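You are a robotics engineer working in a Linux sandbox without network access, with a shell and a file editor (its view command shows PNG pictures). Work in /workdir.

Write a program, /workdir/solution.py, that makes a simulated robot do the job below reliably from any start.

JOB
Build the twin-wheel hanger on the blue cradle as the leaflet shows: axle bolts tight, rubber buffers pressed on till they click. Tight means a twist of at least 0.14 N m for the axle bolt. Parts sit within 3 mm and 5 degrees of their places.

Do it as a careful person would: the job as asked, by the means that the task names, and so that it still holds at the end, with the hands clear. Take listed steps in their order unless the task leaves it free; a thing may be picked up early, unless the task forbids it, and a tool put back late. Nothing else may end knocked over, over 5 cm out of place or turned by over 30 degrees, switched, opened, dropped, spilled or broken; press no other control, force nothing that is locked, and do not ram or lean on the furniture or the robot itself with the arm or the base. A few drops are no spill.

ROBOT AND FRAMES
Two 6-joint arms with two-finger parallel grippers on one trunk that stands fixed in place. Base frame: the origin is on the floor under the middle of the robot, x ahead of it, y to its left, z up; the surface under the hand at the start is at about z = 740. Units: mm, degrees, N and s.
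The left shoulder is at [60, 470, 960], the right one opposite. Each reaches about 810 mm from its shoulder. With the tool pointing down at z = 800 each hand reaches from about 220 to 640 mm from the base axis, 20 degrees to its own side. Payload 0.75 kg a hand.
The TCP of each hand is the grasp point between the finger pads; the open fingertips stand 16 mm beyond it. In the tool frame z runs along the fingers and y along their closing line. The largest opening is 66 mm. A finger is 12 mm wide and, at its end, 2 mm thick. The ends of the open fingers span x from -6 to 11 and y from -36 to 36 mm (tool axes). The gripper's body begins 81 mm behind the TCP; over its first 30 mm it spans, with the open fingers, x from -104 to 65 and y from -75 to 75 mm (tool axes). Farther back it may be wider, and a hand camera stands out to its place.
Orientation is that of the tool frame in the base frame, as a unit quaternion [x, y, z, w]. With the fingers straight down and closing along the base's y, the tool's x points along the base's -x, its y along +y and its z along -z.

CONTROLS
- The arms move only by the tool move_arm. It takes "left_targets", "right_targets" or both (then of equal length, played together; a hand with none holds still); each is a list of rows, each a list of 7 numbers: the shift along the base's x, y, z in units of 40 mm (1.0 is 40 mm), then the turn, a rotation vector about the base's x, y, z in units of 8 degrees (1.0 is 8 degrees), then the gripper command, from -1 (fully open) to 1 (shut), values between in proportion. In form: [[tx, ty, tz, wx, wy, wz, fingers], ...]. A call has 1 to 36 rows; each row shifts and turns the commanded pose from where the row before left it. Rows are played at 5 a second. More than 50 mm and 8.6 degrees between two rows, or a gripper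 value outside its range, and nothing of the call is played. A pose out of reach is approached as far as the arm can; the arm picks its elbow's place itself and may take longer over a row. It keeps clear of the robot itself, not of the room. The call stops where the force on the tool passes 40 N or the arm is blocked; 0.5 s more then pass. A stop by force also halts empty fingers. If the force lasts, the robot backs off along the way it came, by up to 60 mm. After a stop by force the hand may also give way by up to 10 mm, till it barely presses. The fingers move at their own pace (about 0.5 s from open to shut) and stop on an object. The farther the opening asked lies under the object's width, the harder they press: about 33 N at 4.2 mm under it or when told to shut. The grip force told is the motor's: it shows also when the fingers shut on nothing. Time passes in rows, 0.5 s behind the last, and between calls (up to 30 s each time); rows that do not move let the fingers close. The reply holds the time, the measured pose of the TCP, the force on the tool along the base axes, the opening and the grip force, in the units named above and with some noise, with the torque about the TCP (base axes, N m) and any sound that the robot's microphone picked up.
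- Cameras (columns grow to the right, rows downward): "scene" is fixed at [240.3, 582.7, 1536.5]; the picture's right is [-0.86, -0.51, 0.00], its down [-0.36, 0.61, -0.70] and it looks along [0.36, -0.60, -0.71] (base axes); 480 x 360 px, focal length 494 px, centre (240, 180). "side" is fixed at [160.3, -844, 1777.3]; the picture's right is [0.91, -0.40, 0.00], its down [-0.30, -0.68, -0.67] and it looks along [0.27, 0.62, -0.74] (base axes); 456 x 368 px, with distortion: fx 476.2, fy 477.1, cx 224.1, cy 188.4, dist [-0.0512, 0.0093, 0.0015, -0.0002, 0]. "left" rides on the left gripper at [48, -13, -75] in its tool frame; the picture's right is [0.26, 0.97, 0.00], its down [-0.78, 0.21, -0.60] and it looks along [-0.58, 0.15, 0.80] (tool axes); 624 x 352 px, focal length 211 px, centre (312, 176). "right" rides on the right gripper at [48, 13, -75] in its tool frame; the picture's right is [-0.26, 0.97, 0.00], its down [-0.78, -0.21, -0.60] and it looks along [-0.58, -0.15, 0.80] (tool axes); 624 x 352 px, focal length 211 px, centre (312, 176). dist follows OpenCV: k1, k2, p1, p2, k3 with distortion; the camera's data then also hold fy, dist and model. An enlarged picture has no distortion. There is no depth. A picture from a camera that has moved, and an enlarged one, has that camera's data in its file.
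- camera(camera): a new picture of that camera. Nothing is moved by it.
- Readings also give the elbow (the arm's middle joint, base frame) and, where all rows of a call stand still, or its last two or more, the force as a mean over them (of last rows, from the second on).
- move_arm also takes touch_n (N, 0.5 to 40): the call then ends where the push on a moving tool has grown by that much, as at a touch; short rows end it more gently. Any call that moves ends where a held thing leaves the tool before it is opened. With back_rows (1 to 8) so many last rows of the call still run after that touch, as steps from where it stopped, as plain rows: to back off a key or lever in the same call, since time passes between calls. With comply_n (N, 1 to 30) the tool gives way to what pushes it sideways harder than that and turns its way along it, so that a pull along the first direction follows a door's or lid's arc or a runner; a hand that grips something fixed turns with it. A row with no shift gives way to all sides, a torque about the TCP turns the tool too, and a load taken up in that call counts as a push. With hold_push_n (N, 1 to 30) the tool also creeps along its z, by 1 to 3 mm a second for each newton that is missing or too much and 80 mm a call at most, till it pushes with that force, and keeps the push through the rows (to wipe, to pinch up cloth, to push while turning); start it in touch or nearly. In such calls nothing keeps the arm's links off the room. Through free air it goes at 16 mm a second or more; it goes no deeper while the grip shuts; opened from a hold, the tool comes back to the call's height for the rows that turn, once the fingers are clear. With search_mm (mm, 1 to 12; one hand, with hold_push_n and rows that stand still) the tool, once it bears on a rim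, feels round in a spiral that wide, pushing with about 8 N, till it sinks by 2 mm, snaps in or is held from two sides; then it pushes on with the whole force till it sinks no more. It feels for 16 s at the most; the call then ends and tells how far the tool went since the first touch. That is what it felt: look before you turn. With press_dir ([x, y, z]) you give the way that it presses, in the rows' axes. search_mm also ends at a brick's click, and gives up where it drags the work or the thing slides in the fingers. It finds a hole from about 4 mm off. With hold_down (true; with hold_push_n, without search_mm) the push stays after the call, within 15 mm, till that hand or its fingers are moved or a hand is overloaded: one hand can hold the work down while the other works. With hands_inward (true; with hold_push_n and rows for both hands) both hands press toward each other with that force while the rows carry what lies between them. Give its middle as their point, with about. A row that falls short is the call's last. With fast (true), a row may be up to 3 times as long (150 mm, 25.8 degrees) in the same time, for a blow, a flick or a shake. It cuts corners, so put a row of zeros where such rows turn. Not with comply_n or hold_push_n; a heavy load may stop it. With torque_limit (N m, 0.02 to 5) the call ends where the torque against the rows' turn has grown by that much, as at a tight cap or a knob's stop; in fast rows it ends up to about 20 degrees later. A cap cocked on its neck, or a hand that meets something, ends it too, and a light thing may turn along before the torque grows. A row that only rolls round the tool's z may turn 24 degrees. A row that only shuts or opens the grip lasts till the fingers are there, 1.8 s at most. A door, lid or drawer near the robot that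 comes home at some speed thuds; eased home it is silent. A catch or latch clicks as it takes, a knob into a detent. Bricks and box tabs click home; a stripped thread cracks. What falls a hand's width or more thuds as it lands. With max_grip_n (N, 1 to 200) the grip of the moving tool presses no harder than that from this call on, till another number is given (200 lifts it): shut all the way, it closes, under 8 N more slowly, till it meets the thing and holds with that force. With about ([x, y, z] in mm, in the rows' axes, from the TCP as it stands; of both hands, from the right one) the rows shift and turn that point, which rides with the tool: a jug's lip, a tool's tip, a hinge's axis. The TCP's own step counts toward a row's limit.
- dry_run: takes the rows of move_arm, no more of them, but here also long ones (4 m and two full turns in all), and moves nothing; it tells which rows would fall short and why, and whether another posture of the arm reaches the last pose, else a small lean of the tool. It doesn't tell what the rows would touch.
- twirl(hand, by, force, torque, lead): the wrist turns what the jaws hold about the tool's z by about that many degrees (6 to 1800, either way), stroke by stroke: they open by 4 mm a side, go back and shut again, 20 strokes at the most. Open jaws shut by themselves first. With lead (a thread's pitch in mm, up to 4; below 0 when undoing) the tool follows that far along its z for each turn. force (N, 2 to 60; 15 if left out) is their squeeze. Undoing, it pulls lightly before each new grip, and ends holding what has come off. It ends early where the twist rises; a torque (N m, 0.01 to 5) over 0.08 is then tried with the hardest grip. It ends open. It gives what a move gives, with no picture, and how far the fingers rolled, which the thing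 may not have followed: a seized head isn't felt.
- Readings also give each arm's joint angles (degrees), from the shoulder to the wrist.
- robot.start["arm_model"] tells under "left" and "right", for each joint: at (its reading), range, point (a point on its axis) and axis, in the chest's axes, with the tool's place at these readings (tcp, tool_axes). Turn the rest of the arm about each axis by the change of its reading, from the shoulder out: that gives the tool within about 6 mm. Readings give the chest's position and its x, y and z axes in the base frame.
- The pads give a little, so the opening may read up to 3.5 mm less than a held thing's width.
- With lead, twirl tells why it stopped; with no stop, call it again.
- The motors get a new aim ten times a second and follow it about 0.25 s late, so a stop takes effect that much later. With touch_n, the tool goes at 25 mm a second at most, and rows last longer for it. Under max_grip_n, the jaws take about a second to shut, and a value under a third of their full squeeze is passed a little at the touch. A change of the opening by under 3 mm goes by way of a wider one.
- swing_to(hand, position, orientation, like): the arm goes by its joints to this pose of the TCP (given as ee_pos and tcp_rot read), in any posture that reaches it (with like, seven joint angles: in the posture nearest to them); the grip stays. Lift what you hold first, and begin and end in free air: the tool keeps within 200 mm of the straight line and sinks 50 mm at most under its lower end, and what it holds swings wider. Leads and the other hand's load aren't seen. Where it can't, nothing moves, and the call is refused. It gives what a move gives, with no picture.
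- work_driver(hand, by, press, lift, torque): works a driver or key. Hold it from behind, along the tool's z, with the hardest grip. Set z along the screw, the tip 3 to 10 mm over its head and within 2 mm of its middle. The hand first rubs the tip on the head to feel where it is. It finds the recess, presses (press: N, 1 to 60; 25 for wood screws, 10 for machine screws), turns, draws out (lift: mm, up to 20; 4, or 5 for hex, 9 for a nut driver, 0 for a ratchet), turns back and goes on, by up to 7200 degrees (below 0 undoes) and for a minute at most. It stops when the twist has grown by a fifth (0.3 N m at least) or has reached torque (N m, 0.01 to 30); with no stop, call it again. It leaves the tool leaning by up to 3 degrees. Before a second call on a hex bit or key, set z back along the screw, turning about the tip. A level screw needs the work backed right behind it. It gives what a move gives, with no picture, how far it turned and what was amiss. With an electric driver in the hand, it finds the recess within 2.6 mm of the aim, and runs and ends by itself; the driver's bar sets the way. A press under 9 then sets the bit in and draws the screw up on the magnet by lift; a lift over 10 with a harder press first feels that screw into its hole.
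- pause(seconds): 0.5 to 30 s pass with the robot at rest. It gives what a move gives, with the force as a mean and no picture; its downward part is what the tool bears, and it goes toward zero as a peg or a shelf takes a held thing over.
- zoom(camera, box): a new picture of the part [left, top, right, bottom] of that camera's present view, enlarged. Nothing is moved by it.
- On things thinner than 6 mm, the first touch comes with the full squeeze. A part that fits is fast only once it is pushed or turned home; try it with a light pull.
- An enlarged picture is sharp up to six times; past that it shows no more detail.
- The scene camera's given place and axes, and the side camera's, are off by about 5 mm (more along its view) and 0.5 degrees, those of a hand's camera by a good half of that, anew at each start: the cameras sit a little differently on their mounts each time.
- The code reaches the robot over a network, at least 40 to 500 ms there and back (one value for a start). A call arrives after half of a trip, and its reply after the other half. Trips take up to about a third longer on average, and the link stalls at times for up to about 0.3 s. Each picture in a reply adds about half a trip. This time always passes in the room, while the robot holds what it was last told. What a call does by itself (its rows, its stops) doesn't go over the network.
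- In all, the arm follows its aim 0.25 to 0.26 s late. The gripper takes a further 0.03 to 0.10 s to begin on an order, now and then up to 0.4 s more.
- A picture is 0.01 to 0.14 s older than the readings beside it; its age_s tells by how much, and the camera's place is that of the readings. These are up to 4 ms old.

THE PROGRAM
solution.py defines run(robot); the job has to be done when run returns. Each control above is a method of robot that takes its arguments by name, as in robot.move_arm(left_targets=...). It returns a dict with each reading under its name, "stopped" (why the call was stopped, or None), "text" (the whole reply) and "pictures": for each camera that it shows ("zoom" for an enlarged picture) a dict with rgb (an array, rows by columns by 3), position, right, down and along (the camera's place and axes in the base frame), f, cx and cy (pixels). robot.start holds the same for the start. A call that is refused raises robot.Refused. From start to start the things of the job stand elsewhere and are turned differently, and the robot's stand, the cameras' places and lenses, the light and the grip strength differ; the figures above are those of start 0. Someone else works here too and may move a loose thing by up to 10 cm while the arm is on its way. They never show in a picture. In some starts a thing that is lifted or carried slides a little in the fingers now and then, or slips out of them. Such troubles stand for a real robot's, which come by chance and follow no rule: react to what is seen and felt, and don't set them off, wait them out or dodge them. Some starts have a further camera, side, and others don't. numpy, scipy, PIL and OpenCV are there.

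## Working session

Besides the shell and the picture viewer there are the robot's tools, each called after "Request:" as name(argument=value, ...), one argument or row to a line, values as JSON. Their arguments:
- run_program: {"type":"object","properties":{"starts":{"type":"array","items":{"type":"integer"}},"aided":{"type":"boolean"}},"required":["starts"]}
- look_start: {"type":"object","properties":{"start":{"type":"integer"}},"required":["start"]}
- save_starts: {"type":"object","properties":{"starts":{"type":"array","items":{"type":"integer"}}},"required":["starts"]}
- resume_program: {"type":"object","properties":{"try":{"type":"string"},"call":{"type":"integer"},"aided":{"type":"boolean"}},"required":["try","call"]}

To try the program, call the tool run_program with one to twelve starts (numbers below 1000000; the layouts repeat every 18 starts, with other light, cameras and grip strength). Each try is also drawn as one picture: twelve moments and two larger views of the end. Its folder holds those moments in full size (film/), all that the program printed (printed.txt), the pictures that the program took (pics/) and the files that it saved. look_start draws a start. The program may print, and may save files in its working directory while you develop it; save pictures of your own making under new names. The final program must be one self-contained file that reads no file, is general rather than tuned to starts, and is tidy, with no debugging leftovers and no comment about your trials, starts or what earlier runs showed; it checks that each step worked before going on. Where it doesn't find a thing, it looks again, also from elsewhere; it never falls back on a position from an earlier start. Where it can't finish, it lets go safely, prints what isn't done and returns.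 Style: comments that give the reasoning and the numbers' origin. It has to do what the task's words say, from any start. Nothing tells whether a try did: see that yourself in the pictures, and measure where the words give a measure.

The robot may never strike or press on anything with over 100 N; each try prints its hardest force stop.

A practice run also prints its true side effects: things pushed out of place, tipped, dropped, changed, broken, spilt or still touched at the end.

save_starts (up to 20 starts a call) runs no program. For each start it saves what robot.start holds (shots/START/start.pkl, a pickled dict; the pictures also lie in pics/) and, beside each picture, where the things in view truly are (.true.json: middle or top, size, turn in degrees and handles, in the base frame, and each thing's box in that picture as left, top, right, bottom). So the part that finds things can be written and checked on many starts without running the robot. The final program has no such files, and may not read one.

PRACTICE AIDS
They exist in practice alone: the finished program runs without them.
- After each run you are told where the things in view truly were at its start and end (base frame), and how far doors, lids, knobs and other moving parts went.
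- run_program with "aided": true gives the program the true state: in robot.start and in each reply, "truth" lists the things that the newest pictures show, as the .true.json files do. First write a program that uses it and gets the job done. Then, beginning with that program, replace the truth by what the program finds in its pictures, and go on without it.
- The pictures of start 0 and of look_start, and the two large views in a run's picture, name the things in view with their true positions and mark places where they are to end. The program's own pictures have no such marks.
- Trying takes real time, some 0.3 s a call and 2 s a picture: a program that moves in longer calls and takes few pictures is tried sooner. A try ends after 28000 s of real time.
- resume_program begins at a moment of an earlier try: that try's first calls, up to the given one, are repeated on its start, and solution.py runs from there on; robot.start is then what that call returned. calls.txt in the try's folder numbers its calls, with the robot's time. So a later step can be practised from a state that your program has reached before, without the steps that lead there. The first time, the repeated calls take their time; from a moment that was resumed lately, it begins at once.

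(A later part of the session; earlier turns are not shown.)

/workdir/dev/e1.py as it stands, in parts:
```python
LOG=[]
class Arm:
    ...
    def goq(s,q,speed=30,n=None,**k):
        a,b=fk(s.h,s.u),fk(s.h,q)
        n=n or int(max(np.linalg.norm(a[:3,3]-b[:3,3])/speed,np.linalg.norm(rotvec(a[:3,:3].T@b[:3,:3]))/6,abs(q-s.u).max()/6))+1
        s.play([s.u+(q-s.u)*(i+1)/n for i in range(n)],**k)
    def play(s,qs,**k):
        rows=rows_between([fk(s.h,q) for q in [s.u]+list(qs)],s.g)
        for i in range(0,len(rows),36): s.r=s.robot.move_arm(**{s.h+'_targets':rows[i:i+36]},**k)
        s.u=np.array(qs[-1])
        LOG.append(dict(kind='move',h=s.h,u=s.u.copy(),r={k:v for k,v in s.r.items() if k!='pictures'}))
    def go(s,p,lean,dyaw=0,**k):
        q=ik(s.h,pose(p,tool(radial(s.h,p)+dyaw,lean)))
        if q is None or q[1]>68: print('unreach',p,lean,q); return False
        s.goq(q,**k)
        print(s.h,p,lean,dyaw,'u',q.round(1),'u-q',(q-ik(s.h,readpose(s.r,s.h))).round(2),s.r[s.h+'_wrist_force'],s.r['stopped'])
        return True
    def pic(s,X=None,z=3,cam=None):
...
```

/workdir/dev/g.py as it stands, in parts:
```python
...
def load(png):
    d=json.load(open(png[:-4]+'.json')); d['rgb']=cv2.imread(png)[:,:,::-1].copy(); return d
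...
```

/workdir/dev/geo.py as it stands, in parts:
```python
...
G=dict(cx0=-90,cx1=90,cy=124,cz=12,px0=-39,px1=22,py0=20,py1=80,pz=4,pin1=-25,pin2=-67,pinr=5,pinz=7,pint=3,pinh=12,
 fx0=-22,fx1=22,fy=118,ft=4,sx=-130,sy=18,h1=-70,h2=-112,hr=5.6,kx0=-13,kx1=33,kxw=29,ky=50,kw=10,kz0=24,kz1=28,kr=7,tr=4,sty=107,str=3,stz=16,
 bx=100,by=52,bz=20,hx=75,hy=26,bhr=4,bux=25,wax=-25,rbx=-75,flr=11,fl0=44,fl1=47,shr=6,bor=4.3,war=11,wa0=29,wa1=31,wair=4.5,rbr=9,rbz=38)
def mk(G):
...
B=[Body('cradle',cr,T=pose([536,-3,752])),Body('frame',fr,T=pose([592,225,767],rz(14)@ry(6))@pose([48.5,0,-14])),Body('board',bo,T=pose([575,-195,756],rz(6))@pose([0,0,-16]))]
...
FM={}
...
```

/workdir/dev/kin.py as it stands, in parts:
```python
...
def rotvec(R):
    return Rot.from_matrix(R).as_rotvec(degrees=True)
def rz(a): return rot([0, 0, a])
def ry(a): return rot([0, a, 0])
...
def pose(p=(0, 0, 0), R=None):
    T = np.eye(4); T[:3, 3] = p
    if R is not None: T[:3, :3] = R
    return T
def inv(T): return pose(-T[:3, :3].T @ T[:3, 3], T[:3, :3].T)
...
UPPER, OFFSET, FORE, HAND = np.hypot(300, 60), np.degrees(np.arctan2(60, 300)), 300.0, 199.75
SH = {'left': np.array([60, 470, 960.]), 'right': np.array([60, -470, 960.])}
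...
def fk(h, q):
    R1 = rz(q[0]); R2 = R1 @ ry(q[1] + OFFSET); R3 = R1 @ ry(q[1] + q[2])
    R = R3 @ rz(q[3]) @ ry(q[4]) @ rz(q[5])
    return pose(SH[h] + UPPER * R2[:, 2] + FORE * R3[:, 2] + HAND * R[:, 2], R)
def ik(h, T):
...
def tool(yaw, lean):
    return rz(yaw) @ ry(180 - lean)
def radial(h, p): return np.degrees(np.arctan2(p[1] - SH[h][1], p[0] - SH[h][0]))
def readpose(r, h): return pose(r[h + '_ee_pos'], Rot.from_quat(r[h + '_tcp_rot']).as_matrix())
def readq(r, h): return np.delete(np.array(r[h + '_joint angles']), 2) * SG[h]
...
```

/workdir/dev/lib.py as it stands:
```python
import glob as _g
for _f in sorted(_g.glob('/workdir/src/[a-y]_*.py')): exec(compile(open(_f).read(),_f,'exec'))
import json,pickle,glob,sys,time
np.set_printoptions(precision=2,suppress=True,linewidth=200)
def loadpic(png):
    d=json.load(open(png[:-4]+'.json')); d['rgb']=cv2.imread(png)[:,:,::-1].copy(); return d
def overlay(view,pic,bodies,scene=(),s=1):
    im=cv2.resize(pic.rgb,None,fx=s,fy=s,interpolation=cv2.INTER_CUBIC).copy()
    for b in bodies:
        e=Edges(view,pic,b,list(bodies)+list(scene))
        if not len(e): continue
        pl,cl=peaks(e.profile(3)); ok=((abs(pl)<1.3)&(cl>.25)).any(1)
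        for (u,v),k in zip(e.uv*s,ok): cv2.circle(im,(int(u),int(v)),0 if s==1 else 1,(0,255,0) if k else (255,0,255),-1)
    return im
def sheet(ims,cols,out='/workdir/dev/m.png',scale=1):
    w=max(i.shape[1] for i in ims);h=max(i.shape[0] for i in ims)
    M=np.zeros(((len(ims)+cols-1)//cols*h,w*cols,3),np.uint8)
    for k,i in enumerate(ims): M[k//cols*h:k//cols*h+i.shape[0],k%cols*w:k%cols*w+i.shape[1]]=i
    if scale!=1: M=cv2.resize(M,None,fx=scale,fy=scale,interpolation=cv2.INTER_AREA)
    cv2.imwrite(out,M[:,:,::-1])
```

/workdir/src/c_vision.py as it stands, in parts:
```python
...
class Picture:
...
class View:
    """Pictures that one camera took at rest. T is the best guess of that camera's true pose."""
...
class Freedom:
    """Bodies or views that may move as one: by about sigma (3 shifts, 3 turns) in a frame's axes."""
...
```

Request:
run_program(
  starts=[0,18,36],
)

```text
start 0: the program crashed; ended at 82 s after 64 calls; force stops 0; side effects: none; picture: runs/005_start0/film.png
truly, at the start (base frame, mm): hanger frame middle [592.0, 225.0, 767.0], turned -76.0 degrees; nylon wheel middle [421.0, 29.0, 749.0], turned 155.0 degrees; brass bush middle [598.0, -167.0, 773.0], turned -84.0 degrees; axle washer middle [548.0, -172.0, 770.0], turned -84.0 degrees; nylon wheel middle [410.0, -346.0, 749.0], turned 171.0 degrees; brass bush middle [603.0, -219.0, 773.0], turned -84.0 degrees; axle washer middle [553.0, -224.0, 770.0], turned -84.0 degrees; axle bolt middle [581.0, -300.0, 747.0], turned -135.0 degrees; rubber buffer middle [498.0, -177.0, 769.0], turned -84.0 degrees; axle bolt middle [407.0, -231.0, 747.0], turned -14.0 degrees; rubber buffer middle [503.0, -229.0, 769.0], turned -84.0 degrees; coil spring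 middle [395.0, -430.0, 751.0], turned -95.0 degrees; nylon guide middle [485.0, -395.0, 753.0], turned -84.0 degrees; nylon guide middle [475.0, -455.0, 753.0], turned -98.0 degrees; axle board middle [575.0, -195.0, 756.0], turned -84.0 degrees; latch plate middle [595.0, -435.0, 749.0], turned -87.0 degrees
truly, at the end (base frame, mm): hanger frame middle [592.0, 225.0, 767.0], turned -76.0 degrees; nylon wheel middle [421.0, 29.0, 749.0], turned 155.0 degrees; brass bush middle [598.0, -167.0, 773.0], turned -84.0 degrees; axle washer middle [548.0, -172.0, 770.0], turned -84.0 degrees; nylon wheel middle [410.0, -346.0, 749.0], turned 171.0 degrees; brass bush middle [603.0, -219.0, 773.0], turned -84.0 degrees; axle washer middle [553.0, -224.0, 770.0], turned -84.0 degrees; axle bolt middle [581.0, -300.0, 747.0], turned -135.0 degrees; rubber buffer middle [498.0, -177.0, 769.0], turned -84.0 degrees; axle bolt middle [407.0, -231.0, 747.0], turned -14.0 degrees; rubber buffer middle [503.0, -229.0, 769.0], turned -84.0 degrees; axle board middle [575.0, -195.0, 756.0], turned -84.0 degrees; frame rest middle [580.0, 235.0, 746.0], turned -173.0 degrees; coil spring middle [395.0, -430.0, 751.0], turned -95.0 degrees; leaflet middle [834.0, -53.0, 873.0], turned -92.0 degrees; nylon guide middle [485.0, -395.0, 753.0], turned -84.0 degrees
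left [440, 130, 900] 20 0 u [-41.8  22.4  92.6  -0.   45.    0. ] u-q [-0.4  -0.5  -0.16  1.97 -0.87 -1.51] [2.6, -3.2, -0.5] None
left [520, 30, 850] 28 20 u [-47.1  48.   59.4  14.6  47.5 -30.9] u-q [-0.56  1.42 -3.18  1.44  1.12 -1.51] [-2.6, 3.2, -0.3] None
Traceback (most recent call last):
  File "solution.py", line 93, in run
    L.play([q0+amp*(1-k/8)*(-1)**k for k in range(9) for _ in (0,1)]+[q0]); LOG[-1]['kind']='dither'
    ~~~~~~^^^^^^^^^^^^^^^^^^^^^^^^^^^^^^^^^^^^^^^^^^^^^^^^^^^^^^^^^^^^^^^^
  File "solution.py", line 59, in play
    for i in range(0,len(rows),36): s.r=s.robot.move_arm(**{s.h+'_targets':rows[i:i+36]},**k)
                                        ~~~~~~~~~~~~~~~~^^^^^^^^^^^^^^^^^^^^^^^^^^^^^^^^^^^^^
Refused: row 1 steps farther than a row can; nothing moved

start 18: the program crashed; ended at 70 s after 64 calls; force stops 0; side effects: none; picture: runs/005_start18/film.png
truly, at the start (base frame, mm): hanger frame middle [592.0, 225.0, 767.0], turned -76.0 degrees; nylon wheel middle [421.0, 29.0, 749.0], turned 155.0 degrees; brass bush middle [598.0, -167.0, 773.0], turned -84.0 degrees; axle washer middle [548.0, -172.0, 770.0], turned -84.0 degrees; nylon wheel middle [410.0, -346.0, 749.0], turned 171.0 degrees; brass bush middle [603.0, -219.0, 773.0], turned -84.0 degrees; axle washer middle [553.0, -224.0, 770.0], turned -84.0 degrees; axle bolt middle [581.0, -300.0, 747.0], turned -135.0 degrees; rubber buffer middle [498.0, -177.0, 769.0], turned -84.0 degrees; axle bolt middle [407.0, -231.0, 747.0], turned -14.0 degrees; rubber buffer middle [503.0, -229.0, 769.0], turned -84.0 degrees; nylon guide middle [485.0, -395.0, 753.0], turned -84.0 degrees; coil spring middle [395.0, -430.0, 751.0], turned -95.0 degrees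; nylon guide middle [475.0, -455.0, 753.0], turned -98.0 degrees; latch plate middle [595.0, -435.0, 749.0], turned -87.0 degrees; axle board middle [575.0, -195.0, 756.0], turned -84.0 degrees
truly, at the end (base frame, mm): hanger frame middle [592.0, 225.0, 767.0], turned -76.0 degrees; nylon wheel middle [421.0, 29.0, 749.0], turned 155.0 degrees; brass bush middle [598.0, -167.0, 773.0], turned -84.0 degrees; axle washer middle [548.0, -172.0, 770.0], turned -84.0 degrees; nylon wheel middle [410.0, -346.0, 749.0], turned 171.0 degrees; brass bush middle [603.0, -219.0, 773.0], turned -84.0 degrees; axle washer middle [553.0, -224.0, 770.0], turned -84.0 degrees; axle bolt middle [581.0, -300.0, 747.0], turned -135.0 degrees; rubber buffer middle [498.0, -177.0, 769.0], turned -84.0 degrees; axle bolt middle [407.0, -231.0, 747.0], turned -14.0 degrees; rubber buffer middle [503.0, -229.0, 769.0], turned -84.0 degrees; axle board middle [575.0, -195.0, 756.0], turned -84.0 degrees; frame rest middle [580.0, 235.0, 746.0], turned -173.0 degrees; leaflet middle [834.0, -53.0, 873.0], turned -92.0 degrees; nylon guide middle [485.0, -395.0, 753.0], turned -84.0 degrees; coil spring middle [395.0, -430.0, 751.0], turned -95.0 degrees
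left [440, 130, 900] 20 0 u [-41.8  22.4  92.6  -0.   45.    0. ] u-q [-0.5  -0.23 -0.22  1.88 -1.23 -1.4 ] [2.9, -2.1, -0.9] None
left [520, 30, 850] 28 20 u [-47.1  48.   59.4  14.6  47.5 -30.9] u-q [-0.47  1.87 -3.97  1.3   1.58 -1.14] [-2.3, 3.5, 0.9] None
Traceback (most recent call last):
  File "solution.py", line 93, in run
    L.play([q0+amp*(1-k/8)*(-1)**k for k in range(9) for _ in (0,1)]+[q0]); LOG[-1]['kind']='dither'
    ~~~~~~^^^^^^^^^^^^^^^^^^^^^^^^^^^^^^^^^^^^^^^^^^^^^^^^^^^^^^^^^^^^^^^^
  File "solution.py", line 59, in play
    for i in range(0,len(rows),36): s.r=s.robot.move_arm(**{s.h+'_targets':rows[i:i+36]},**k)
                                        ~~~~~~~~~~~~~~~~^^^^^^^^^^^^^^^^^^^^^^^^^^^^^^^^^^^^^
Refused: row 1 steps farther than a row can; nothing moved

start 36: the program crashed; ended at 89 s after 64 calls; force stops 0; side effects: none; picture: runs/005_start36/film.png
truly, at the start (base frame, mm): hanger frame middle [592.0, 225.0, 767.0], turned -76.0 degrees; nylon wheel middle [421.0, 29.0, 749.0], turned 155.0 degrees; brass bush middle [598.0, -167.0, 773.0], turned -84.0 degrees; axle washer middle [548.0, -172.0, 770.0], turned -84.0 degrees; nylon wheel middle [410.0, -346.0, 749.0], turned 171.0 degrees; brass bush middle [603.0, -219.0, 773.0], turned -84.0 degrees; axle washer middle [553.0, -224.0, 770.0], turned -84.0 degrees; axle bolt middle [581.0, -300.0, 747.0], turned -135.0 degrees; rubber buffer middle [498.0, -177.0, 769.0], turned -84.0 degrees; axle bolt middle [407.0, -231.0, 747.0], turned -14.0 degrees; rubber buffer middle [503.0, -229.0, 769.0], turned -84.0 degrees; nylon guide middle [485.0, -395.0, 753.0], turned -84.0 degrees; coil spring middle [395.0, -430.0, 751.0], turned -95.0 degrees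; axle board middle [575.0, -195.0, 756.0], turned -84.0 degrees; nylon guide middle [475.0, -455.0, 753.0], turned -98.0 degrees; latch plate middle [595.0, -435.0, 749.0], turned -87.0 degrees
truly, at the end (base frame, mm): hanger frame middle [592.0, 225.0, 767.0], turned -76.0 degrees; nylon wheel middle [421.0, 29.0, 749.0], turned 155.0 degrees; brass bush middle [598.0, -167.0, 773.0], turned -84.0 degrees; axle washer middle [548.0, -172.0, 770.0], turned -84.0 degrees; nylon wheel middle [410.0, -346.0, 749.0], turned 171.0 degrees; brass bush middle [603.0, -219.0, 773.0], turned -84.0 degrees; axle washer middle [553.0, -224.0, 770.0], turned -84.0 degrees; axle bolt middle [581.0, -300.0, 747.0], turned -135.0 degrees; rubber buffer middle [498.0, -177.0, 769.0], turned -84.0 degrees; axle bolt middle [407.0, -231.0, 747.0], turned -14.0 degrees; rubber buffer middle [503.0, -229.0, 769.0], turned -84.0 degrees; axle board middle [575.0, -195.0, 756.0], turned -84.0 degrees; frame rest middle [580.0, 235.0, 746.0], turned -173.0 degrees; nylon guide middle [485.0, -395.0, 753.0], turned -84.0 degrees; coil spring middle [395.0, -430.0, 751.0], turned -95.0 degrees; nylon guide middle [475.0, -455.0, 753.0], turned -98.0 degrees
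left [440, 130, 900] 20 0 u [-41.8  22.4  92.6  -0.   45.    0. ] u-q [-0.28 -0.93  0.47  1.84 -0.85 -1.46] [2.1, -3.4, -0.7] None
left [520, 30, 850] 28 20 u [-47.1  48.   59.4  14.6  47.5 -30.9] u-q [-0.54  1.12 -2.39  1.34  0.98 -1.51] [-2.6, 3.5, -0.2] None
Traceback (most recent call last):
  File "solution.py", line 93, in run
    L.play([q0+amp*(1-k/8)*(-1)**k for k in range(9) for _ in (0,1)]+[q0]); LOG[-1]['kind']='dither'
    ~~~~~~^^^^^^^^^^^^^^^^^^^^^^^^^^^^^^^^^^^^^^^^^^^^^^^^^^^^^^^^^^^^^^^^
  File "solution.py", line 59, in play
    for i in range(0,len(rows),36): s.r=s.robot.move_arm(**{s.h+'_targets':rows[i:i+36]},**k)
                                        ~~~~~~~~~~~~~~~~^^^^^^^^^^^^^^^^^^^^^^^^^^^^^^^^^^^^^
Refused: row 1 steps farther than a row can; nothing moved
```

```bash
cd /workdir; ls -d runs/*; ls -l --time-style=full-iso runs/*/log.pkl
```

```text
runs/002_start0
runs/003_start0
runs/004_start0
runs/005_start0
runs/005_start18
runs/005_start36
-rw-r--r-- 1 agent agent 21070010 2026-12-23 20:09:56.241405644 +0000 runs/004_start0/log.pkl
```

```bash
cd /workdir; cat > dev/x.py <<'EOF'
def run(robot):
  try:
    L=Arm(robot,'left')
    L.go([440,130,900],20,0); L.go([520,30,850],28,20)
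    q0=L.u.copy()
    for j,a in enumerate((2,2.5,4,5,5,5)):
        for k in (1,0,-1,0):
            q=q0.copy(); q[j]+=a*k
            L.play([L.u+(q-L.u)*i/3 for i in (1,2,3)]); LOG[-1]['kind']='first'
            L.play([q]*4)
            if k==0: L.pic()
    for rep in range(2):
      for A in (.8,1.2):
        amp=np.array([.8,1.4,-2.8,2.,1.4,-2.])*A
        L.goq(q0+(2*rep-1)*np.array([2,-2,4,5,-2,-5]))
        L.goq(q0)
        L.play([q0+amp*(1-k/8)*(-1)**k for k in range(9) for _ in (0,1)]+[q0]); LOG[-1]['kind']='dither'
        L.pic()
  finally:
    pickle.dump(LOG,open('log.pkl','wb'))
EOF
cat dev/kin.py dev/e1.py dev/x.py > solution.py
```

```text
(no output)
```

Request:
run_program(
  starts=[0,18],
)

```text
start 0: the program ran to its end; ended at 109 s after 78 calls; force stops 0; side effects: none; picture: runs/006_start0/film.png
truly, at the start (base frame, mm): hanger frame middle [592.0, 225.0, 767.0], turned -76.0 degrees; nylon wheel middle [421.0, 29.0, 749.0], turned 155.0 degrees; brass bush middle [598.0, -167.0, 773.0], turned -84.0 degrees; axle washer middle [548.0, -172.0, 770.0], turned -84.0 degrees; nylon wheel middle [410.0, -346.0, 749.0], turned 171.0 degrees; brass bush middle [603.0, -219.0, 773.0], turned -84.0 degrees; axle washer middle [553.0, -224.0, 770.0], turned -84.0 degrees; axle bolt middle [581.0, -300.0, 747.0], turned -135.0 degrees; rubber buffer middle [498.0, -177.0, 769.0], turned -84.0 degrees; axle bolt middle [407.0, -231.0, 747.0], turned -14.0 degrees; rubber buffer middle [503.0, -229.0, 769.0], turned -84.0 degrees; coil spring middle [395.0, -430.0, 751.0], turned -95.0 degrees; nylon guide middle [485.0, -395.0, 753.0], turned -84.0 degrees; nylon guide middle [475.0, -455.0, 753.0], turned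 -98.0 degrees; axle board middle [575.0, -195.0, 756.0], turned -84.0 degrees; latch plate middle [595.0, -435.0, 749.0], turned -87.0 degrees
truly, at the end (base frame, mm): hanger frame middle [592.0, 225.0, 767.0], turned -76.0 degrees; nylon wheel middle [421.0, 29.0, 749.0], turned 155.0 degrees; brass bush middle [598.0, -167.0, 773.0], turned -84.0 degrees; axle washer middle [548.0, -172.0, 770.0], turned -84.0 degrees; nylon wheel middle [410.0, -346.0, 749.0], turned 171.0 degrees; brass bush middle [603.0, -219.0, 773.0], turned -84.0 degrees; axle washer middle [553.0, -224.0, 770.0], turned -84.0 degrees; axle bolt middle [581.0, -300.0, 747.0], turned -135.0 degrees; rubber buffer middle [498.0, -177.0, 769.0], turned -84.0 degrees; axle bolt middle [407.0, -231.0, 747.0], turned -14.0 degrees; rubber buffer middle [503.0, -229.0, 769.0], turned -84.0 degrees; frame rest middle [580.0, 235.0, 746.0], turned -173.0 degrees; axle board middle [575.0, -195.0, 756.0], turned -84.0 degrees; coil spring middle [395.0, -430.0, 751.0], turned -95.0 degrees; nylon guide middle [485.0, -395.0, 753.0], turned -84.0 degrees; leaflet middle [834.0, -53.0, 873.0], turned -92.0 degrees
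left [440, 130, 900] 20 0 u [-41.8  22.4  92.6  -0.   45.    0. ] u-q [-0.54 -0.46 -0.16  2.36 -0.94 -1.77] [2.7, -3.1, -0.4] None
left [520, 30, 850] 28 20 u [-47.1  48.   59.4  14.6  47.5 -30.9] u-q [-0.57  1.24 -2.92  1.55  1.1  -1.47] [-2.2, 2.9, 0.0] None

start 18: the program ran to its end; ended at 94 s after 78 calls; force stops 0; side effects: none; picture: runs/006_start18/film.png
truly, at the start (base frame, mm): hanger frame middle [592.0, 225.0, 767.0], turned -76.0 degrees; nylon wheel middle [421.0, 29.0, 749.0], turned 155.0 degrees; brass bush middle [598.0, -167.0, 773.0], turned -84.0 degrees; axle washer middle [548.0, -172.0, 770.0], turned -84.0 degrees; nylon wheel middle [410.0, -346.0, 749.0], turned 171.0 degrees; brass bush middle [603.0, -219.0, 773.0], turned -84.0 degrees; axle washer middle [553.0, -224.0, 770.0], turned -84.0 degrees; axle bolt middle [581.0, -300.0, 747.0], turned -135.0 degrees; rubber buffer middle [498.0, -177.0, 769.0], turned -84.0 degrees; axle bolt middle [407.0, -231.0, 747.0], turned -14.0 degrees; rubber buffer middle [503.0, -229.0, 769.0], turned -84.0 degrees; nylon guide middle [485.0, -395.0, 753.0], turned -84.0 degrees; coil spring middle [395.0, -430.0, 751.0], turned -95.0 degrees; nylon guide middle [475.0, -455.0, 753.0], turned -98.0 degrees; latch plate middle [595.0, -435.0, 749.0], turned -87.0 degrees; axle board middle [575.0, -195.0, 756.0], turned -84.0 degrees
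truly, at the end (base frame, mm): hanger frame middle [592.0, 225.0, 767.0], turned -76.0 degrees; nylon wheel middle [421.0, 29.0, 749.0], turned 155.0 degrees; brass bush middle [598.0, -167.0, 773.0], turned -84.0 degrees; axle washer middle [548.0, -172.0, 770.0], turned -84.0 degrees; nylon wheel middle [410.0, -346.0, 749.0], turned 171.0 degrees; brass bush middle [603.0, -219.0, 773.0], turned -84.0 degrees; axle washer middle [553.0, -224.0, 770.0], turned -84.0 degrees; axle bolt middle [581.0, -300.0, 747.0], turned -135.0 degrees; rubber buffer middle [498.0, -177.0, 769.0], turned -84.0 degrees; axle bolt middle [407.0, -231.0, 747.0], turned -14.0 degrees; rubber buffer middle [503.0, -229.0, 769.0], turned -84.0 degrees; frame rest middle [580.0, 235.0, 746.0], turned -173.0 degrees; axle board middle [575.0, -195.0, 756.0], turned -84.0 degrees; leaflet middle [834.0, -53.0, 873.0], turned -92.0 degrees; nylon guide middle [485.0, -395.0, 753.0], turned -84.0 degrees; coil spring middle [395.0, -430.0, 751.0], turned -95.0 degrees
left [440, 130, 900] 20 0 u [-41.8  22.4  92.6  -0.   45.    0. ] u-q [-0.5  -0.23 -0.22  1.88 -1.23 -1.4 ] [2.9, -2.1, -0.9] None
left [520, 30, 850] 28 20 u [-47.1  48.   59.4  14.6  47.5 -30.9] u-q [-0.47  1.87 -3.97  1.3   1.58 -1.14] [-2.3, 3.5, 0.9] None
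```

```bash
cd /workdir/dev; cat > an1.py <<'EOF'
import kin
from geo import *
G.update(cx1=89.1,cy=122,cz=12,px0=-39.7,px1=21,py0=21.5,py1=79.4,pz=4.2)
B[0].shapes=mk(G)[0][:3]; B[0].T=pose([539.4,.6,752])
for d in sorted(glob.glob('/workdir/runs/006*')):
    log=pickle.load(open(d+'/log.pkl','rb')); print(d)
    corr=np.eye(4)
    for l in log[2:]:
        q=kin.ik('left',kin.readpose(l['r'],'left'))
        if l['kind']=='first': q1=q; continue
        if l['kind']=='pic':
            p=Picture(l['p']); p.blocked=FM['left']; v=View(p,corr@p.read); f=Freedom(v,[5,5,5,2,2,2]); r=fit(v,B[:1],[f]); corr=v.T@inv(p.read)
            TC=pose([48.1,-12.6,-74.55],np.linalg.qr(np.array([[0.257,-0.7755,-0.577],[0.9665,0.207,0.153],[0.001,-0.597,0.802]]))[0]*np.sign(np.diag(np.linalg.qr(np.array([[0.257,-0.7755,-0.577],[0.9665,0.207,0.153],[0.001,-0.597,0.802]]))[1])))
            print(' '*50,'true-read',kin.ik('left',v.T@inv(TC))-kin.ik('left',p.read@inv(TC)),round(r[B[0]][0],2))
        else: print(l['kind'][:2],(l['u']-log[1]['u']).round(1).tolist().__repr__().replace('0.0','0').replace(' ','').ljust(20),(l['u']-q).round(2),'creep',abs(q-q1).max().round(2),l['r'].get('left_mean force'))
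EOF
python3 an1.py | head -52
```

```text
/workdir/runs/006_start0
mo [2.0,0,0,0,0,0]      [-0.18  1.08 -2.74  1.44  1.35 -1.31] creep 0.11 [-2.49, 2.63, 0.42]
mo [0,0,0,0,0,0]        [-0.46  0.86 -2.19  1.34  1.24 -1.18] creep 0.03 [-0.58, 1.02, 0.43]
                                                   true-read [ 0.13  0.9  -0.69 -0.04  0.11 -1.81] 0.99
mo [-2.0,0,0,0,0,0]     [-0.55  0.91 -2.29  1.14  1.29 -1.06] creep 0.01 [0.03, 0.21, 0.21]
mo [0,0,0,0,0,0]        [-0.16  0.96 -2.41  1.43  1.3  -1.13] creep 0.03 [-0.67, 0.25, -0.13]
                                                   true-read [ 0.11  0.88 -0.65  0.    0.07 -1.87] 0.99
mo [0,2.5,0,0,0,0]      [-0.22  0.94 -2.3   1.56  1.19 -1.32] creep 0.06 [-2.08, 2.23, 0.62]
mo [0,0,0,0,0,0]        [-0.22 -0.78 -2.05  1.53  0.84 -1.22] creep 0.2 [0.57, -0.73, -1.5]
                                                   true-read [ 0.07  0.87 -0.59  0.13  0.01 -1.94] 0.99
mo [0,-2.5,0,0,0,0]     [-0.24 -0.76 -1.59  1.65  0.48 -1.24] creep 0.25 [1.11, -1.16, -1.21]
mo [0,0,0,0,0,0]        [-0.23  1.29 -2.05  1.63  1.28 -1.28] creep 0.07 [-0.36, -0.02, 0.85]
                                                   true-read [ 0.13  0.88 -0.68 -0.02  0.09 -1.82] 0.98
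mo [0,0,4.0,0,0,0]      [-0.28  1.17 -1.8   1.49  1.19 -1.22] creep 0.2 [-0.08, -0.32, 0.7]
mo [0,0,0,0,0,0]        [-0.27  0.96 -2.27  1.29  0.85 -1.21] creep 0.23 [-3.28, 3.33, -0.09]
                                                   true-read [ 0.12  0.87 -0.63 -0.01  0.06 -1.83] 0.99
mo [0,0,-4.0,0,0,0]     [-0.3   0.96 -3.11  1.23  1.63 -1.24] creep 0.26 [-2.39, 2.64, -0.25]
mo [0,0,0,0,0,0]        [-0.3   0.8  -1.83  1.4   1.27 -1.33] creep 0.11 [0.89, -0.92, 0.68]
                                                   true-read [ 0.13  0.88 -0.67 -0.03  0.11 -1.83] 0.98
mo [0,0,0,5.0,0,0]      [-0.31  0.88 -2.09  1.5   0.91 -1.23] creep 0.11 [-2.57, 2.79, 0.39]
mo [0,0,0,0,0,0]        [-0.33  0.75 -1.93  1.05  1.18 -1.13] creep 0.11 [1.02, -1.25, 0.62]
                                                   true-read [ 0.13  0.87 -0.64 -0.01  0.07 -1.84] 0.99
mo [0,0,0,-5.0,0,0]     [-0.32  0.8  -2.09  1.54  1.23 -1.35] creep 0.31 [-0.92, 0.78, 0.38]
mo [0,0,0,0,0,0]        [-0.33  0.76 -1.96  1.71  0.72 -1.29] creep 0.13 [-2.43, 2.7, 0.3]
                                                   true-read [ 0.1   0.88 -0.66  0.01  0.05 -1.86] 0.98
mo [0,0,0,0,5.0,0]      [-0.34  0.74 -2.26  1.34  1.42 -1.25] creep 0.1 [1.42, -1.2, -0.28]
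mo [0,0,0,0,0,0]        [-0.34  0.76 -2.21  1.65  0.64 -1.23] creep 0.13 [-1.82, 1.37, 0.27]
                                                   true-read [ 0.1   0.81 -0.53 -0.   -0.02 -1.87] 0.98
mo [0,0,0,0,-5.0,0]     [-0.34  0.68 -2.21  1.49  0.69 -1.3 ] creep 0.14 [-1.25, 1.04, 0.22]
mo [0,0,0,0,0,0]        [-0.33  0.71 -2.03  1.21  0.81 -1.23] creep 0.07 [-2.46, 3.22, 0.19]
                                                   true-read [ 0.11  0.92 -0.72  0.01  0.07 -1.85] 0.99
mo [0,0,0,0,0,5.0]      [-0.34  0.57 -1.3   2.    0.21 -1.38] creep 0.27 [-3.27, 3.0, 0.46]
mo [0,0,0,0,0,0]        [-0.4   0.58 -1.51  1.83  1.06 -2.15] creep 0.21 [0.94, -0.57, 0.57]
                                                   true-read [ 0.08  0.87 -0.68  0.02  0.1  -1.88] 0.99
mo [0,0,0,0,0,-5.0]     [-0.37  0.54 -1.72  1.49  1.08 -1.62] creep 0.24 [1.5, -1.64, 0.31]
mo [0,0,0,0,0,0]        [-0.35  0.58 -1.88  1.4   1.09 -1.09] creep 0.12 [1.82, -1.85, 0.06]
                                                   true-read [ 0.11  0.88 -0.69 -0.02  0.12 -1.85] 0.99
mo [-2.0,2.0,-4.0,-5.0,2.0,5.0] [-0.49  0.84 -2.32  1.39  1.05 -1.05] creep 5.0 None
mo [0,0,0,0,0,0]        [-0.41 -0.72 -1.64  1.74  1.18 -1.78] creep 1.31 None
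di [0,0,0,0,0,0]        [-0.4   0.37 -2.21  1.07  0.82 -1.03] creep 0.41 [-1.2, 1.51, -0.49]
                                                   true-read [ 0.09  0.89 -0.67  0.08  0.08 -1.91] 0.99
mo [-2.0,2.0,-4.0,-5.0,2.0,5.0] [-0.25  1.22 -2.78  0.89  1.04 -0.45] creep 4.42 None
mo [0,0,0,0,0,0]        [-0.23 -0.67 -1.14  1.61  0.52 -1.54] creep 1.27 None
di [0,0,0,0,0,0]        [-0.31  0.29 -2.29  1.78  1.31 -1.26] creep 0.42 [1.04, -1.55, -0.09]
                                                   true-read [ 0.08  0.85 -0.58  0.12  0.   -1.96] 0.98
mo [2.0,-2.0,4.0,5.0,-2.0,-5.0] [-0.35 -0.68 -1.54  1.58  1.06 -1.78] creep 4.9 None
mo [0,0,0,0,0,0]        [-0.36  1.16 -2.49  1.1   1.1  -0.7 ] creep 0.63 None
di [0,0,0,0,0,0]        [-0.39  0.25 -2.08  1.48  0.94 -1.11] creep 0.34 [-1.55, 1.4, -0.44]
                                                   true-read [ 0.1   0.86 -0.6   0.06  0.   -1.92] 0.99
mo [2.0,-2.0,4.0,5.0,-2.0,-5.0] [-0.1  -0.86 -0.98  1.53  0.77 -1.47] creep 4.94 None
mo [0,0,0,0,0,0]        [-0.45  1.13 -2.73  1.07  1.54 -0.58] creep 0.87 None
di [0,0,0,0,0,0]        [-0.46  0.28 -2.06  1.97  1.18 -1.81] creep 0.76 [-0.54, 0.5, -0.26]Exception ignored on flushing sys.stdout:
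BrokenPipeError: [Errno 32] Broken pipe
```

```bash
cd /workdir/dev; cat > an2.py <<'EOF'
import kin,pickle,glob,json,numpy as np
from kin import *
from scipy.optimize import least_squares
np.set_printoptions(precision=2,suppress=True,linewidth=200)
R=[]
for s in range(18):
    st=pickle.load(open(f'../shots/{s}/start.pkl','rb'))
    for h in SH: R.append((h,st,st['pictures'][h]))
    if s<5: print([rotvec(readpose(st,h)[:3,:3]@ry(180).T).round(1) for h in SH])
for d in ('004_start0','006_start0','006_start18'):
    for l in pickle.load(open(f'../runs/{d}/log.pkl','rb')):
        if l['kind']=='move': R.append((l['h'],l['r'],None))
for h in SH:
    D=[(readq(r,h),np.array(r[h+'_ee_pos']),np.array(r[h+'_elbow']),readpose(r,h)) for hh,r,p in R if hh==h]
    def res(x):
        o=[]
        for q,p,e,T in D:
            R1=rz(q[0]);R2=R1@ry(q[1]+x[3]);R3=R1@ry(q[1]+q[2]);Rr=R3@rz(q[3])@ry(q[4])@rz(q[5])
            E=SH[h]+x[:3]+x[4]*R2[:,2]; o+=[*(E-e),*(E+x[5]*R3[:,2]+Rr@x[6:9]-p),*(3*rotvec(Rr.T@T[:3,:3]))]
        return o
    s=least_squares(res,[0,0,0,OFFSET,UPPER,300,0,0,HAND]); print(h,len(D),s.x,np.reshape(s.fun,(-1,9)).std(0),np.reshape(s.fun,(-1,9)).mean(0))
    M=np.array([inv(readpose(r,h))@pose(p['position'],np.array([p['right'],p['down'],p['along']]).T) for hh,r,p in R if hh==h and p])
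    print(M.mean(0)[:3].round(4).tolist(),M.std(0)[:3,3], Rot.from_matrix(M[:,:3,:3]).mean().as_rotvec(degrees=True).round(3).tolist())
zs=set();ex={}
for f in glob.glob('../shots/*/pics/*.true.json'):
    for t in json.load(open(f))['things']:
        if t['name']=='nylon wheel': zs.add(t['centre'][2])
        ex[t['name']]=(t['size'],t['foot_top_z'],t['tilt'])
print(zs,ex)
EOF
python3 an2.py
```

```text
[array([ 1.3,  0.7, -0.3]), array([-0.5,  0.9,  0.2])]
[array([ 1.1,  0.8, -0.3]), array([-0.7,  1.1,  0.2])]
[array([ 1.1,  0.7, -0.2]), array([-0.9,  1. ,  0.5])]
[array([ 1.1,  0.8, -0.2]), array([-0.3,  0.9,  0.1])]
[array([ 1.1,  0.8, -0.3]), array([-0.7,  1. ,  0.3])]
left 93 [  0.05  -0.1   -0.05  11.22 305.8  299.92  -0.07  -0.   199.78] [0.29 0.29 0.28 0.27 0.27 0.39 0.17 0.17 0.19] [-0.   -0.    0.    0.    0.   -0.   -0.03 -0.13 -0.1 ]
[[0.2566, -0.7757, -0.5766, 48.2482], [0.9665, 0.2063, 0.1526, -12.7771], [0.0006, -0.5965, 0.8026, -74.4772]] [0.39 0.17 0.24] [-31.124, -23.985, 72.391]
right 26 [  0.1   -0.02   0.33  11.24 305.58 300.1    0.09   0.01 199.75] [0.38 0.28 0.33 0.23 0.27 0.26 0.15 0.18 0.18] [ 0.03 -0.   -0.   -0.03  0.    0.    0.01 -0.09  0.08]
[[-0.2563, -0.7754, -0.5771, 47.9667], [0.9666, -0.2056, -0.1529, 12.8551], [-0.0001, -0.597, 0.8022, -73.8189]] [0.62 0.61 0.15] [-25.698, -33.388, 100.808]
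{749.0} {'hanger frame': ([236.0, 163.0, 28.0], [740.0, 791.0], 5), 'nylon wheel': ([56.0, 56.0, 18.0], [740.0, 758.0], 0), 'brass bush': ([22.0, 22.0, 27.0], [760.0, 787.0], 0), 'axle washer': ([22.0, 22.0, 2.0], [769.0, 771.0], 0), 'axle bolt': ([22.0, 19.0, 42.0], [734.0, 761.0], 80), 'rubber buffer': ([18.0, 18.0, 19.0], [760.0, 779.0], 0), 'coil spring': ([46.0, 22.0, 22.0], [740.0, 762.0], 0), 'frame rest': ([110.0, 137.0, 12.0], [740.0, 752.0], 0), 'nylon guide': ([12.0, 26.0, 26.0], [740.0, 766.0], 0), 'axle board': ([104.0, 200.0, 32.0], [740.0, 772.0], 0), 'latch plate': ([110.0, 70.0, 19.0], [740.0, 759.0], 0)}
```

```bash
cd /workdir; cat > dev/x.py <<'EOF'
def run(robot):
  try:
    rng=np.random.default_rng(1)
    C=np.array([536,-3,752.])
    for h in ('left','right'):
        A=Arm(robot,h); sg=1 if h=='left' else -1
        p=[380,sg*300,950]; T=pose(p,tool(radial(h,p),0))
        A.r=robot.swing_to(hand=h,position=p,orientation=Rot.from_matrix(T[:3,:3]).as_quat().tolist()); A.u=ik(h,T)
        print(h,(A.u-ik(h,readpose(A.r,h))).round(2),A.r['time'],A.r['text'][-200:])
        A.play([A.u]*2)
        n=0
        while n<18:
            p=np.array([rng.uniform(400,590),sg*rng.uniform(-30,200),rng.uniform(835,880)])
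            lean=rng.uniform(-10,50); dy=rng.uniform(-70,70)
            q=ik(h,pose(p,tool(radial(h,p)+dy,lean)))
            if q is None or q[1]>64 or q[4]<15 or abs(q[3])>100 or np.linalg.norm(p[:2]-C[:2])>190: continue
            if p[2]<850 and lean>35: continue
            n+=1
            mid=(A.u+q)/2; 
            A.goq(q); A.play([q]*1); A.pic()
            for k in range(4):
                d=rng.choice([-1,1],6)*np.array([.7,2.3,2,1.2,1.4,1.4])*rng.uniform(.8,1.3,6)
                if k%2: d=np.sign(A.u-q)*rng.uniform(.1,.4,6)+A.u-q
                if fk(h,q+d)[2,3]<815: d[1]=-abs(d[1]); d[2]=-abs(d[2])
                A.play([(A.u+q+d)/2,q+d,q+d])
        p=[430,sg*100,900] if h=='left' else [500,-60,860]
        A.go([470,sg*20,850],20)
        for g in (-1,-.4,.3,1):
            A.g=g; A.play([A.u]*4); A.pic(); A.pic(readpose(A.r,h)[:3,3]+8*readpose(A.r,h)[:3,2],3)
        for z in (800,780,770,760,750,740,730,720,730,740,750,760,780,800,830):
            p=[470,sg*70,z]; A.goq(ik(h,pose(p,tool(radial(h,p),15)))); A.play([A.u]*2); LOG[-1]['kind']='press'
            if z in(770,750,720): A.pic()
        A.g=-1; A.go([380,sg*300,950],0)
  finally:
    pickle.dump(LOG,open('log.pkl','wb'))
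EOF
cat dev/kin.py dev/e1.py dev/x.py > solution.py
```

```text
(no output)
```

Request:
run_program(
  starts=[0,18,36],
)

```text
start 0: the program ran to its end; ended at 484 s after 352 calls; force stops 2, the hardest at 50 N; side effects: none; picture: runs/007_start0/film.png
truly, at the start (base frame, mm): hanger frame middle [592.0, 225.0, 767.0], turned -76.0 degrees; nylon wheel middle [421.0, 29.0, 749.0], turned 155.0 degrees; brass bush middle [598.0, -167.0, 773.0], turned -84.0 degrees; axle washer middle [548.0, -172.0, 770.0], turned -84.0 degrees; nylon wheel middle [410.0, -346.0, 749.0], turned 171.0 degrees; brass bush middle [603.0, -219.0, 773.0], turned -84.0 degrees; axle washer middle [553.0, -224.0, 770.0], turned -84.0 degrees; axle bolt middle [581.0, -300.0, 747.0], turned -135.0 degrees; rubber buffer middle [498.0, -177.0, 769.0], turned -84.0 degrees; axle bolt middle [407.0, -231.0, 747.0], turned -14.0 degrees; rubber buffer middle [503.0, -229.0, 769.0], turned -84.0 degrees; coil spring middle [395.0, -430.0, 751.0], turned -95.0 degrees; nylon guide middle [485.0, -395.0, 753.0], turned -84.0 degrees; nylon guide middle [475.0, -455.0, 753.0], turned -98.0 degrees; axle board middle [575.0, -195.0, 756.0], turned -84.0 degrees; latch plate middle [595.0, -435.0, 749.0], turned -87.0 degrees
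truly, at the end (base frame, mm): hanger frame middle [592.0, 225.0, 767.0], turned -76.0 degrees; nylon wheel middle [421.0, 29.0, 749.0], turned 155.0 degrees; brass bush middle [598.0, -167.0, 773.0], turned -84.0 degrees; axle washer middle [548.0, -172.0, 770.0], turned -84.0 degrees; nylon wheel middle [410.0, -346.0, 749.0], turned 171.0 degrees; brass bush middle [603.0, -219.0, 773.0], turned -84.0 degrees; axle washer middle [553.0, -224.0, 770.0], turned -84.0 degrees; axle bolt middle [581.0, -300.0, 747.0], turned -135.0 degrees; rubber buffer middle [498.0, -177.0, 769.0], turned -84.0 degrees; axle bolt middle [407.0, -231.0, 747.0], turned -14.0 degrees; rubber buffer middle [503.0, -229.0, 769.0], turned -84.0 degrees; coil spring middle [395.0, -430.0, 751.0], turned -95.0 degrees; nylon guide middle [485.0, -395.0, 753.0], turned -84.0 degrees; anti-jump disc middle [410.0, 450.0, 749.0], turned -90.0 degrees; wax pot middle [510.0, 435.0, 763.0], turned -90.0 degrees; nylon guide middle [475.0, -455.0, 753.0], turned -98.0 degrees
left [ 0.19 -1.41  0.06 -0.08 -0.21  0.44] 1.8 .0
right_joint angles: [26.8, -0.6, 0.0, 94.3, 0.0, 87.4, 26.6]
right_elbow: [110.0, -444.1, 1261.2]
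chest position: [-0.1, -0.3, 960.0]
chest axes: [[1.0, 0.0, 0.0], [0.0, 1.0, 0.0], [0.0, 0.0, 1.0]]
left [470, 20, 850] 20 0 u [-47.7  45.1  62.7  -0.   52.2   0. ] u-q [ 0.11 -0.95 -0.84 -0.14 -0.23  0.57] [-3.0, 3.9, 0.1] None
left [380, 300, 950] 0 0 u [-28.    4.1 106.4   0.   69.5  -0. ] u-q [ 0.63  1.65  7.69 -0.09 -9.    0.02] [2.3, -0.7, 0.2] None
right [ 0.23 -0.23  0.01 -0.   -0.25 -0.56] 246.7  0.0
right_joint angles: [27.8, 4.5, 0.0, 106.3, 0.0, 69.8, 0.5]
right_elbow: [132.9, -431.1, 1253.9]
chest position: [0.1, -0.0, 959.8]
chest axes: [[1.0, 0.0, 0.0], [0.0, 1.0, 0.0], [0.0, 0.0, 1.0]]
right [470, -20, 850] 20 0 u [47.7 45.1 62.7  0.  52.2 -0. ] u-q [ 0.2  -0.43 -1.4  -0.13  0.22  0.17] [-2.5, -3.1, 0.4] None
right [380, -300, 950] 0 0 u [ 28.    4.1 106.4  -0.   69.5   0. ] u-q [ -1.01   1.63   9.45   0.11 -11.1   -0.52] [2.0, 0.9, 0.0] None

start 18: the program ran to its end; ended at 417 s after 352 calls; force stops 3, the hardest at 46 N; side effects: none; picture: runs/007_start18/film.png
truly, at the start (base frame, mm): hanger frame middle [592.0, 225.0, 767.0], turned -76.0 degrees; nylon wheel middle [421.0, 29.0, 749.0], turned 155.0 degrees; brass bush middle [598.0, -167.0, 773.0], turned -84.0 degrees; axle washer middle [548.0, -172.0, 770.0], turned -84.0 degrees; nylon wheel middle [410.0, -346.0, 749.0], turned 171.0 degrees; brass bush middle [603.0, -219.0, 773.0], turned -84.0 degrees; axle washer middle [553.0, -224.0, 770.0], turned -84.0 degrees; axle bolt middle [581.0, -300.0, 747.0], turned -135.0 degrees; rubber buffer middle [498.0, -177.0, 769.0], turned -84.0 degrees; axle bolt middle [407.0, -231.0, 747.0], turned -14.0 degrees; rubber buffer middle [503.0, -229.0, 769.0], turned -84.0 degrees; nylon guide middle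 [485.0, -395.0, 753.0], turned -84.0 degrees; coil spring middle [395.0, -430.0, 751.0], turned -95.0 degrees; nylon guide middle [475.0, -455.0, 753.0], turned -98.0 degrees; latch plate middle [595.0, -435.0, 749.0], turned -87.0 degrees; axle board middle [575.0, -195.0, 756.0], turned -84.0 degrees
truly, at the end (base frame, mm): hanger frame middle [592.0, 225.0, 767.0], turned -76.0 degrees; nylon wheel middle [421.0, 29.0, 749.0], turned 155.0 degrees; brass bush middle [598.0, -167.0, 773.0], turned -84.0 degrees; axle washer middle [548.0, -172.0, 770.0], turned -84.0 degrees; nylon wheel middle [410.0, -346.0, 749.0], turned 171.0 degrees; brass bush middle [603.0, -219.0, 773.0], turned -84.0 degrees; axle washer middle [553.0, -224.0, 770.0], turned -84.0 degrees; axle bolt middle [581.0, -300.0, 747.0], turned -135.0 degrees; rubber buffer middle [498.0, -177.0, 769.0], turned -84.0 degrees; axle bolt middle [407.0, -231.0, 747.0], turned -14.0 degrees; rubber buffer middle [503.0, -229.0, 769.0], turned -84.0 degrees; coil spring middle [395.0, -430.0, 751.0], turned -95.0 degrees; nylon guide middle [485.0, -395.0, 753.0], turned -84.0 degrees; nylon guide middle [475.0, -455.0, 753.0], turned -98.0 degrees; frame rest middle [580.0, 235.0, 746.0], turned -173.0 degrees; anti-jump disc middle [395.0, 530.0, 749.0], turned -90.0 degrees
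left [ 0.25 -1.51  0.17 -0.05 -0.33  0.59] 1.9 0.0
right_joint angles: [16.9, 3.9, 0.0, 83.7, -0.1, 93.7, 16.7]
right_elbow: [136.1, -446.9, 1255.1]
chest position: [0.1, -0.3, 960.1]
chest axes: [[1.0, 0.0, 0.0], [0.0, 1.0, 0.0], [0.0, 0.0, 1.0]]
left [470, 20, 850] 20 0 u [-47.7  45.1  62.7  -0.   52.2   0. ] u-q [ 0.28 -0.64 -1.13 -0.35 -0.04  0.95] [-2.8, 3.0, 0.1] None
left [380, 300, 950] 0 0 u [-28.    4.1 106.4   0.   69.5  -0. ] u-q [ 0.68  0.79  4.79  0.14 -5.66  0.39] [1.9, -1.2, 0.1] None
right [ 0.28 -0.39  0.16 -0.06 -0.46 -0.38] 212.8 0.0, 106.1, 0.1, 70.0, 0.3]
right_elbow: [134.3, -431.0, 1254.0]
chest position: [0.1, -0.0, 960.1]
chest axes: [[1.0, 0.0, 0.0], [0.0, 1.0, 0.0], [0.0, 0.0, 1.0]]
stops so far: 1, the hardest at 45 N
right [470, -20, 850] 20 0 u [47.7 45.1 62.7  0.  52.2 -0. ] u-q [ 0.27 -0.52 -1.44 -0.2   0.62  0.43] [-1.9, -2.8, 0.8] None
right [380, -300, 950] 0 0 u [ 28.    4.1 106.4  -0.   69.5   0. ] u-q [ -0.9    2.15   8.52   0.31 -10.4   -0.33] [2.9, 1.6, 0.1] None

start 36: the program ran to its end; ended at 526 s after 352 calls; force stops 3, the hardest at 48 N; side effects: none; picture: runs/007_start36/film.png
truly, at the start (base frame, mm): hanger frame middle [592.0, 225.0, 767.0], turned -76.0 degrees; nylon wheel middle [421.0, 29.0, 749.0], turned 155.0 degrees; brass bush middle [598.0, -167.0, 773.0], turned -84.0 degrees; axle washer middle [548.0, -172.0, 770.0], turned -84.0 degrees; nylon wheel middle [410.0, -346.0, 749.0], turned 171.0 degrees; brass bush middle [603.0, -219.0, 773.0], turned -84.0 degrees; axle washer middle [553.0, -224.0, 770.0], turned -84.0 degrees; axle bolt middle [581.0, -300.0, 747.0], turned -135.0 degrees; rubber buffer middle [498.0, -177.0, 769.0], turned -84.0 degrees;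 axle bolt middle [407.0, -231.0, 747.0], turned -14.0 degrees; rubber buffer middle [503.0, -229.0, 769.0], turned -84.0 degrees; nylon guide middle [485.0, -395.0, 753.0], turned -84.0 degrees; coil spring middle [395.0, -430.0, 751.0], turned -95.0 degrees; axle board middle [575.0, -195.0, 756.0], turned -84.0 degrees; nylon guide middle [475.0, -455.0, 753.0], turned -98.0 degrees; latch plate middle [595.0, -435.0, 749.0], turned -87.0 degrees
truly, at the end (base frame, mm): hanger frame middle [592.0, 225.0, 767.0], turned -76.0 degrees; nylon wheel middle [421.0, 29.0, 749.0], turned 155.0 degrees; brass bush middle [598.0, -167.0, 773.0], turned -84.0 degrees; axle washer middle [548.0, -172.0, 770.0], turned -84.0 degrees; nylon wheel middle [410.0, -346.0, 749.0], turned 171.0 degrees; brass bush middle [603.0, -219.0, 773.0], turned -84.0 degrees; axle washer middle [553.0, -224.0, 770.0], turned -84.0 degrees; axle bolt middle [581.0, -300.0, 747.0], turned -135.0 degrees; rubber buffer middle [498.0, -177.0, 769.0], turned -84.0 degrees; axle bolt middle [407.0, -231.0, 747.0], turned -14.0 degrees; rubber buffer middle [503.0, -229.0, 769.0], turned -84.0 degrees; coil spring middle [395.0, -430.0, 751.0], turned -95.0 degrees; nylon guide middle [485.0, -395.0, 753.0], turned -84.0 degrees; nylon guide middle [475.0, -455.0, 753.0], turned -98.0 degrees; anti-jump disc middle [410.0, 450.0, 749.0], turned -90.0 degrees; wax pot middle [510.0, 435.0, 763.0], turned -90.0 degrees
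left [ 0.09 -1.48  0.17  0.07 -0.33  0.39] 1.9  0.1
right_joint angles: [25.2, 15.3, 0.0, 85.9, 0.0, 80.0, 24.9]
right_elbow: [183.9, -412.0, 1234.1]
chest position: [0.2, 0.1, 960.2]
chest axes: [[1.0, 0.0, 0.0], [0.0, 1.0, 0.0], [0.0, 0.0, 1.0]]
left [470, 20, 850] 20 0 u [-47.7  45.1  62.7  -0.   52.2   0. ] u-q [ 0.05 -0.7  -1.   -0.33 -0.26  0.71] [-3.6, 2.5, -0.3] None
left [380, 300, 950] 0 0 u [-28.    4.1 106.4   0.   69.5  -0. ] u-q [ 1.01  1.8   7.45  0.17 -8.96  0.13] [2.0, -0.1, 1.5] None
right [ 0.09 -1.57  0.2   0.32 -0.25 -0.82] 266.9 0, 106.1, -0.3, 69.8, 0.7]
right_elbow: [138.9, -428.0, 1253.1]
chest position: [-0.1, -0.1, 960.2]
chest axes: [[1.0, 0.0, 0.0], [0.0, 1.0, 0.0], [0.0, 0.0, 1.0]]
stops so far: 2, the hardest at 43 N
right [470, -20, 850] 20 0 u [47.7 45.1 62.7  0.  52.2 -0. ] u-q [ 0.29 -0.54 -1.2  -0.13  0.13  0.11] [-1.1, -2.4, 0.6] None
right [380, -300, 950] 0 0 u [ 28.    4.1 106.4  -0.   69.5   0. ] u-q [-0.51  0.57  4.83 -0.   -5.4  -0.62] [2.4, 1.1, 0.6] None
```

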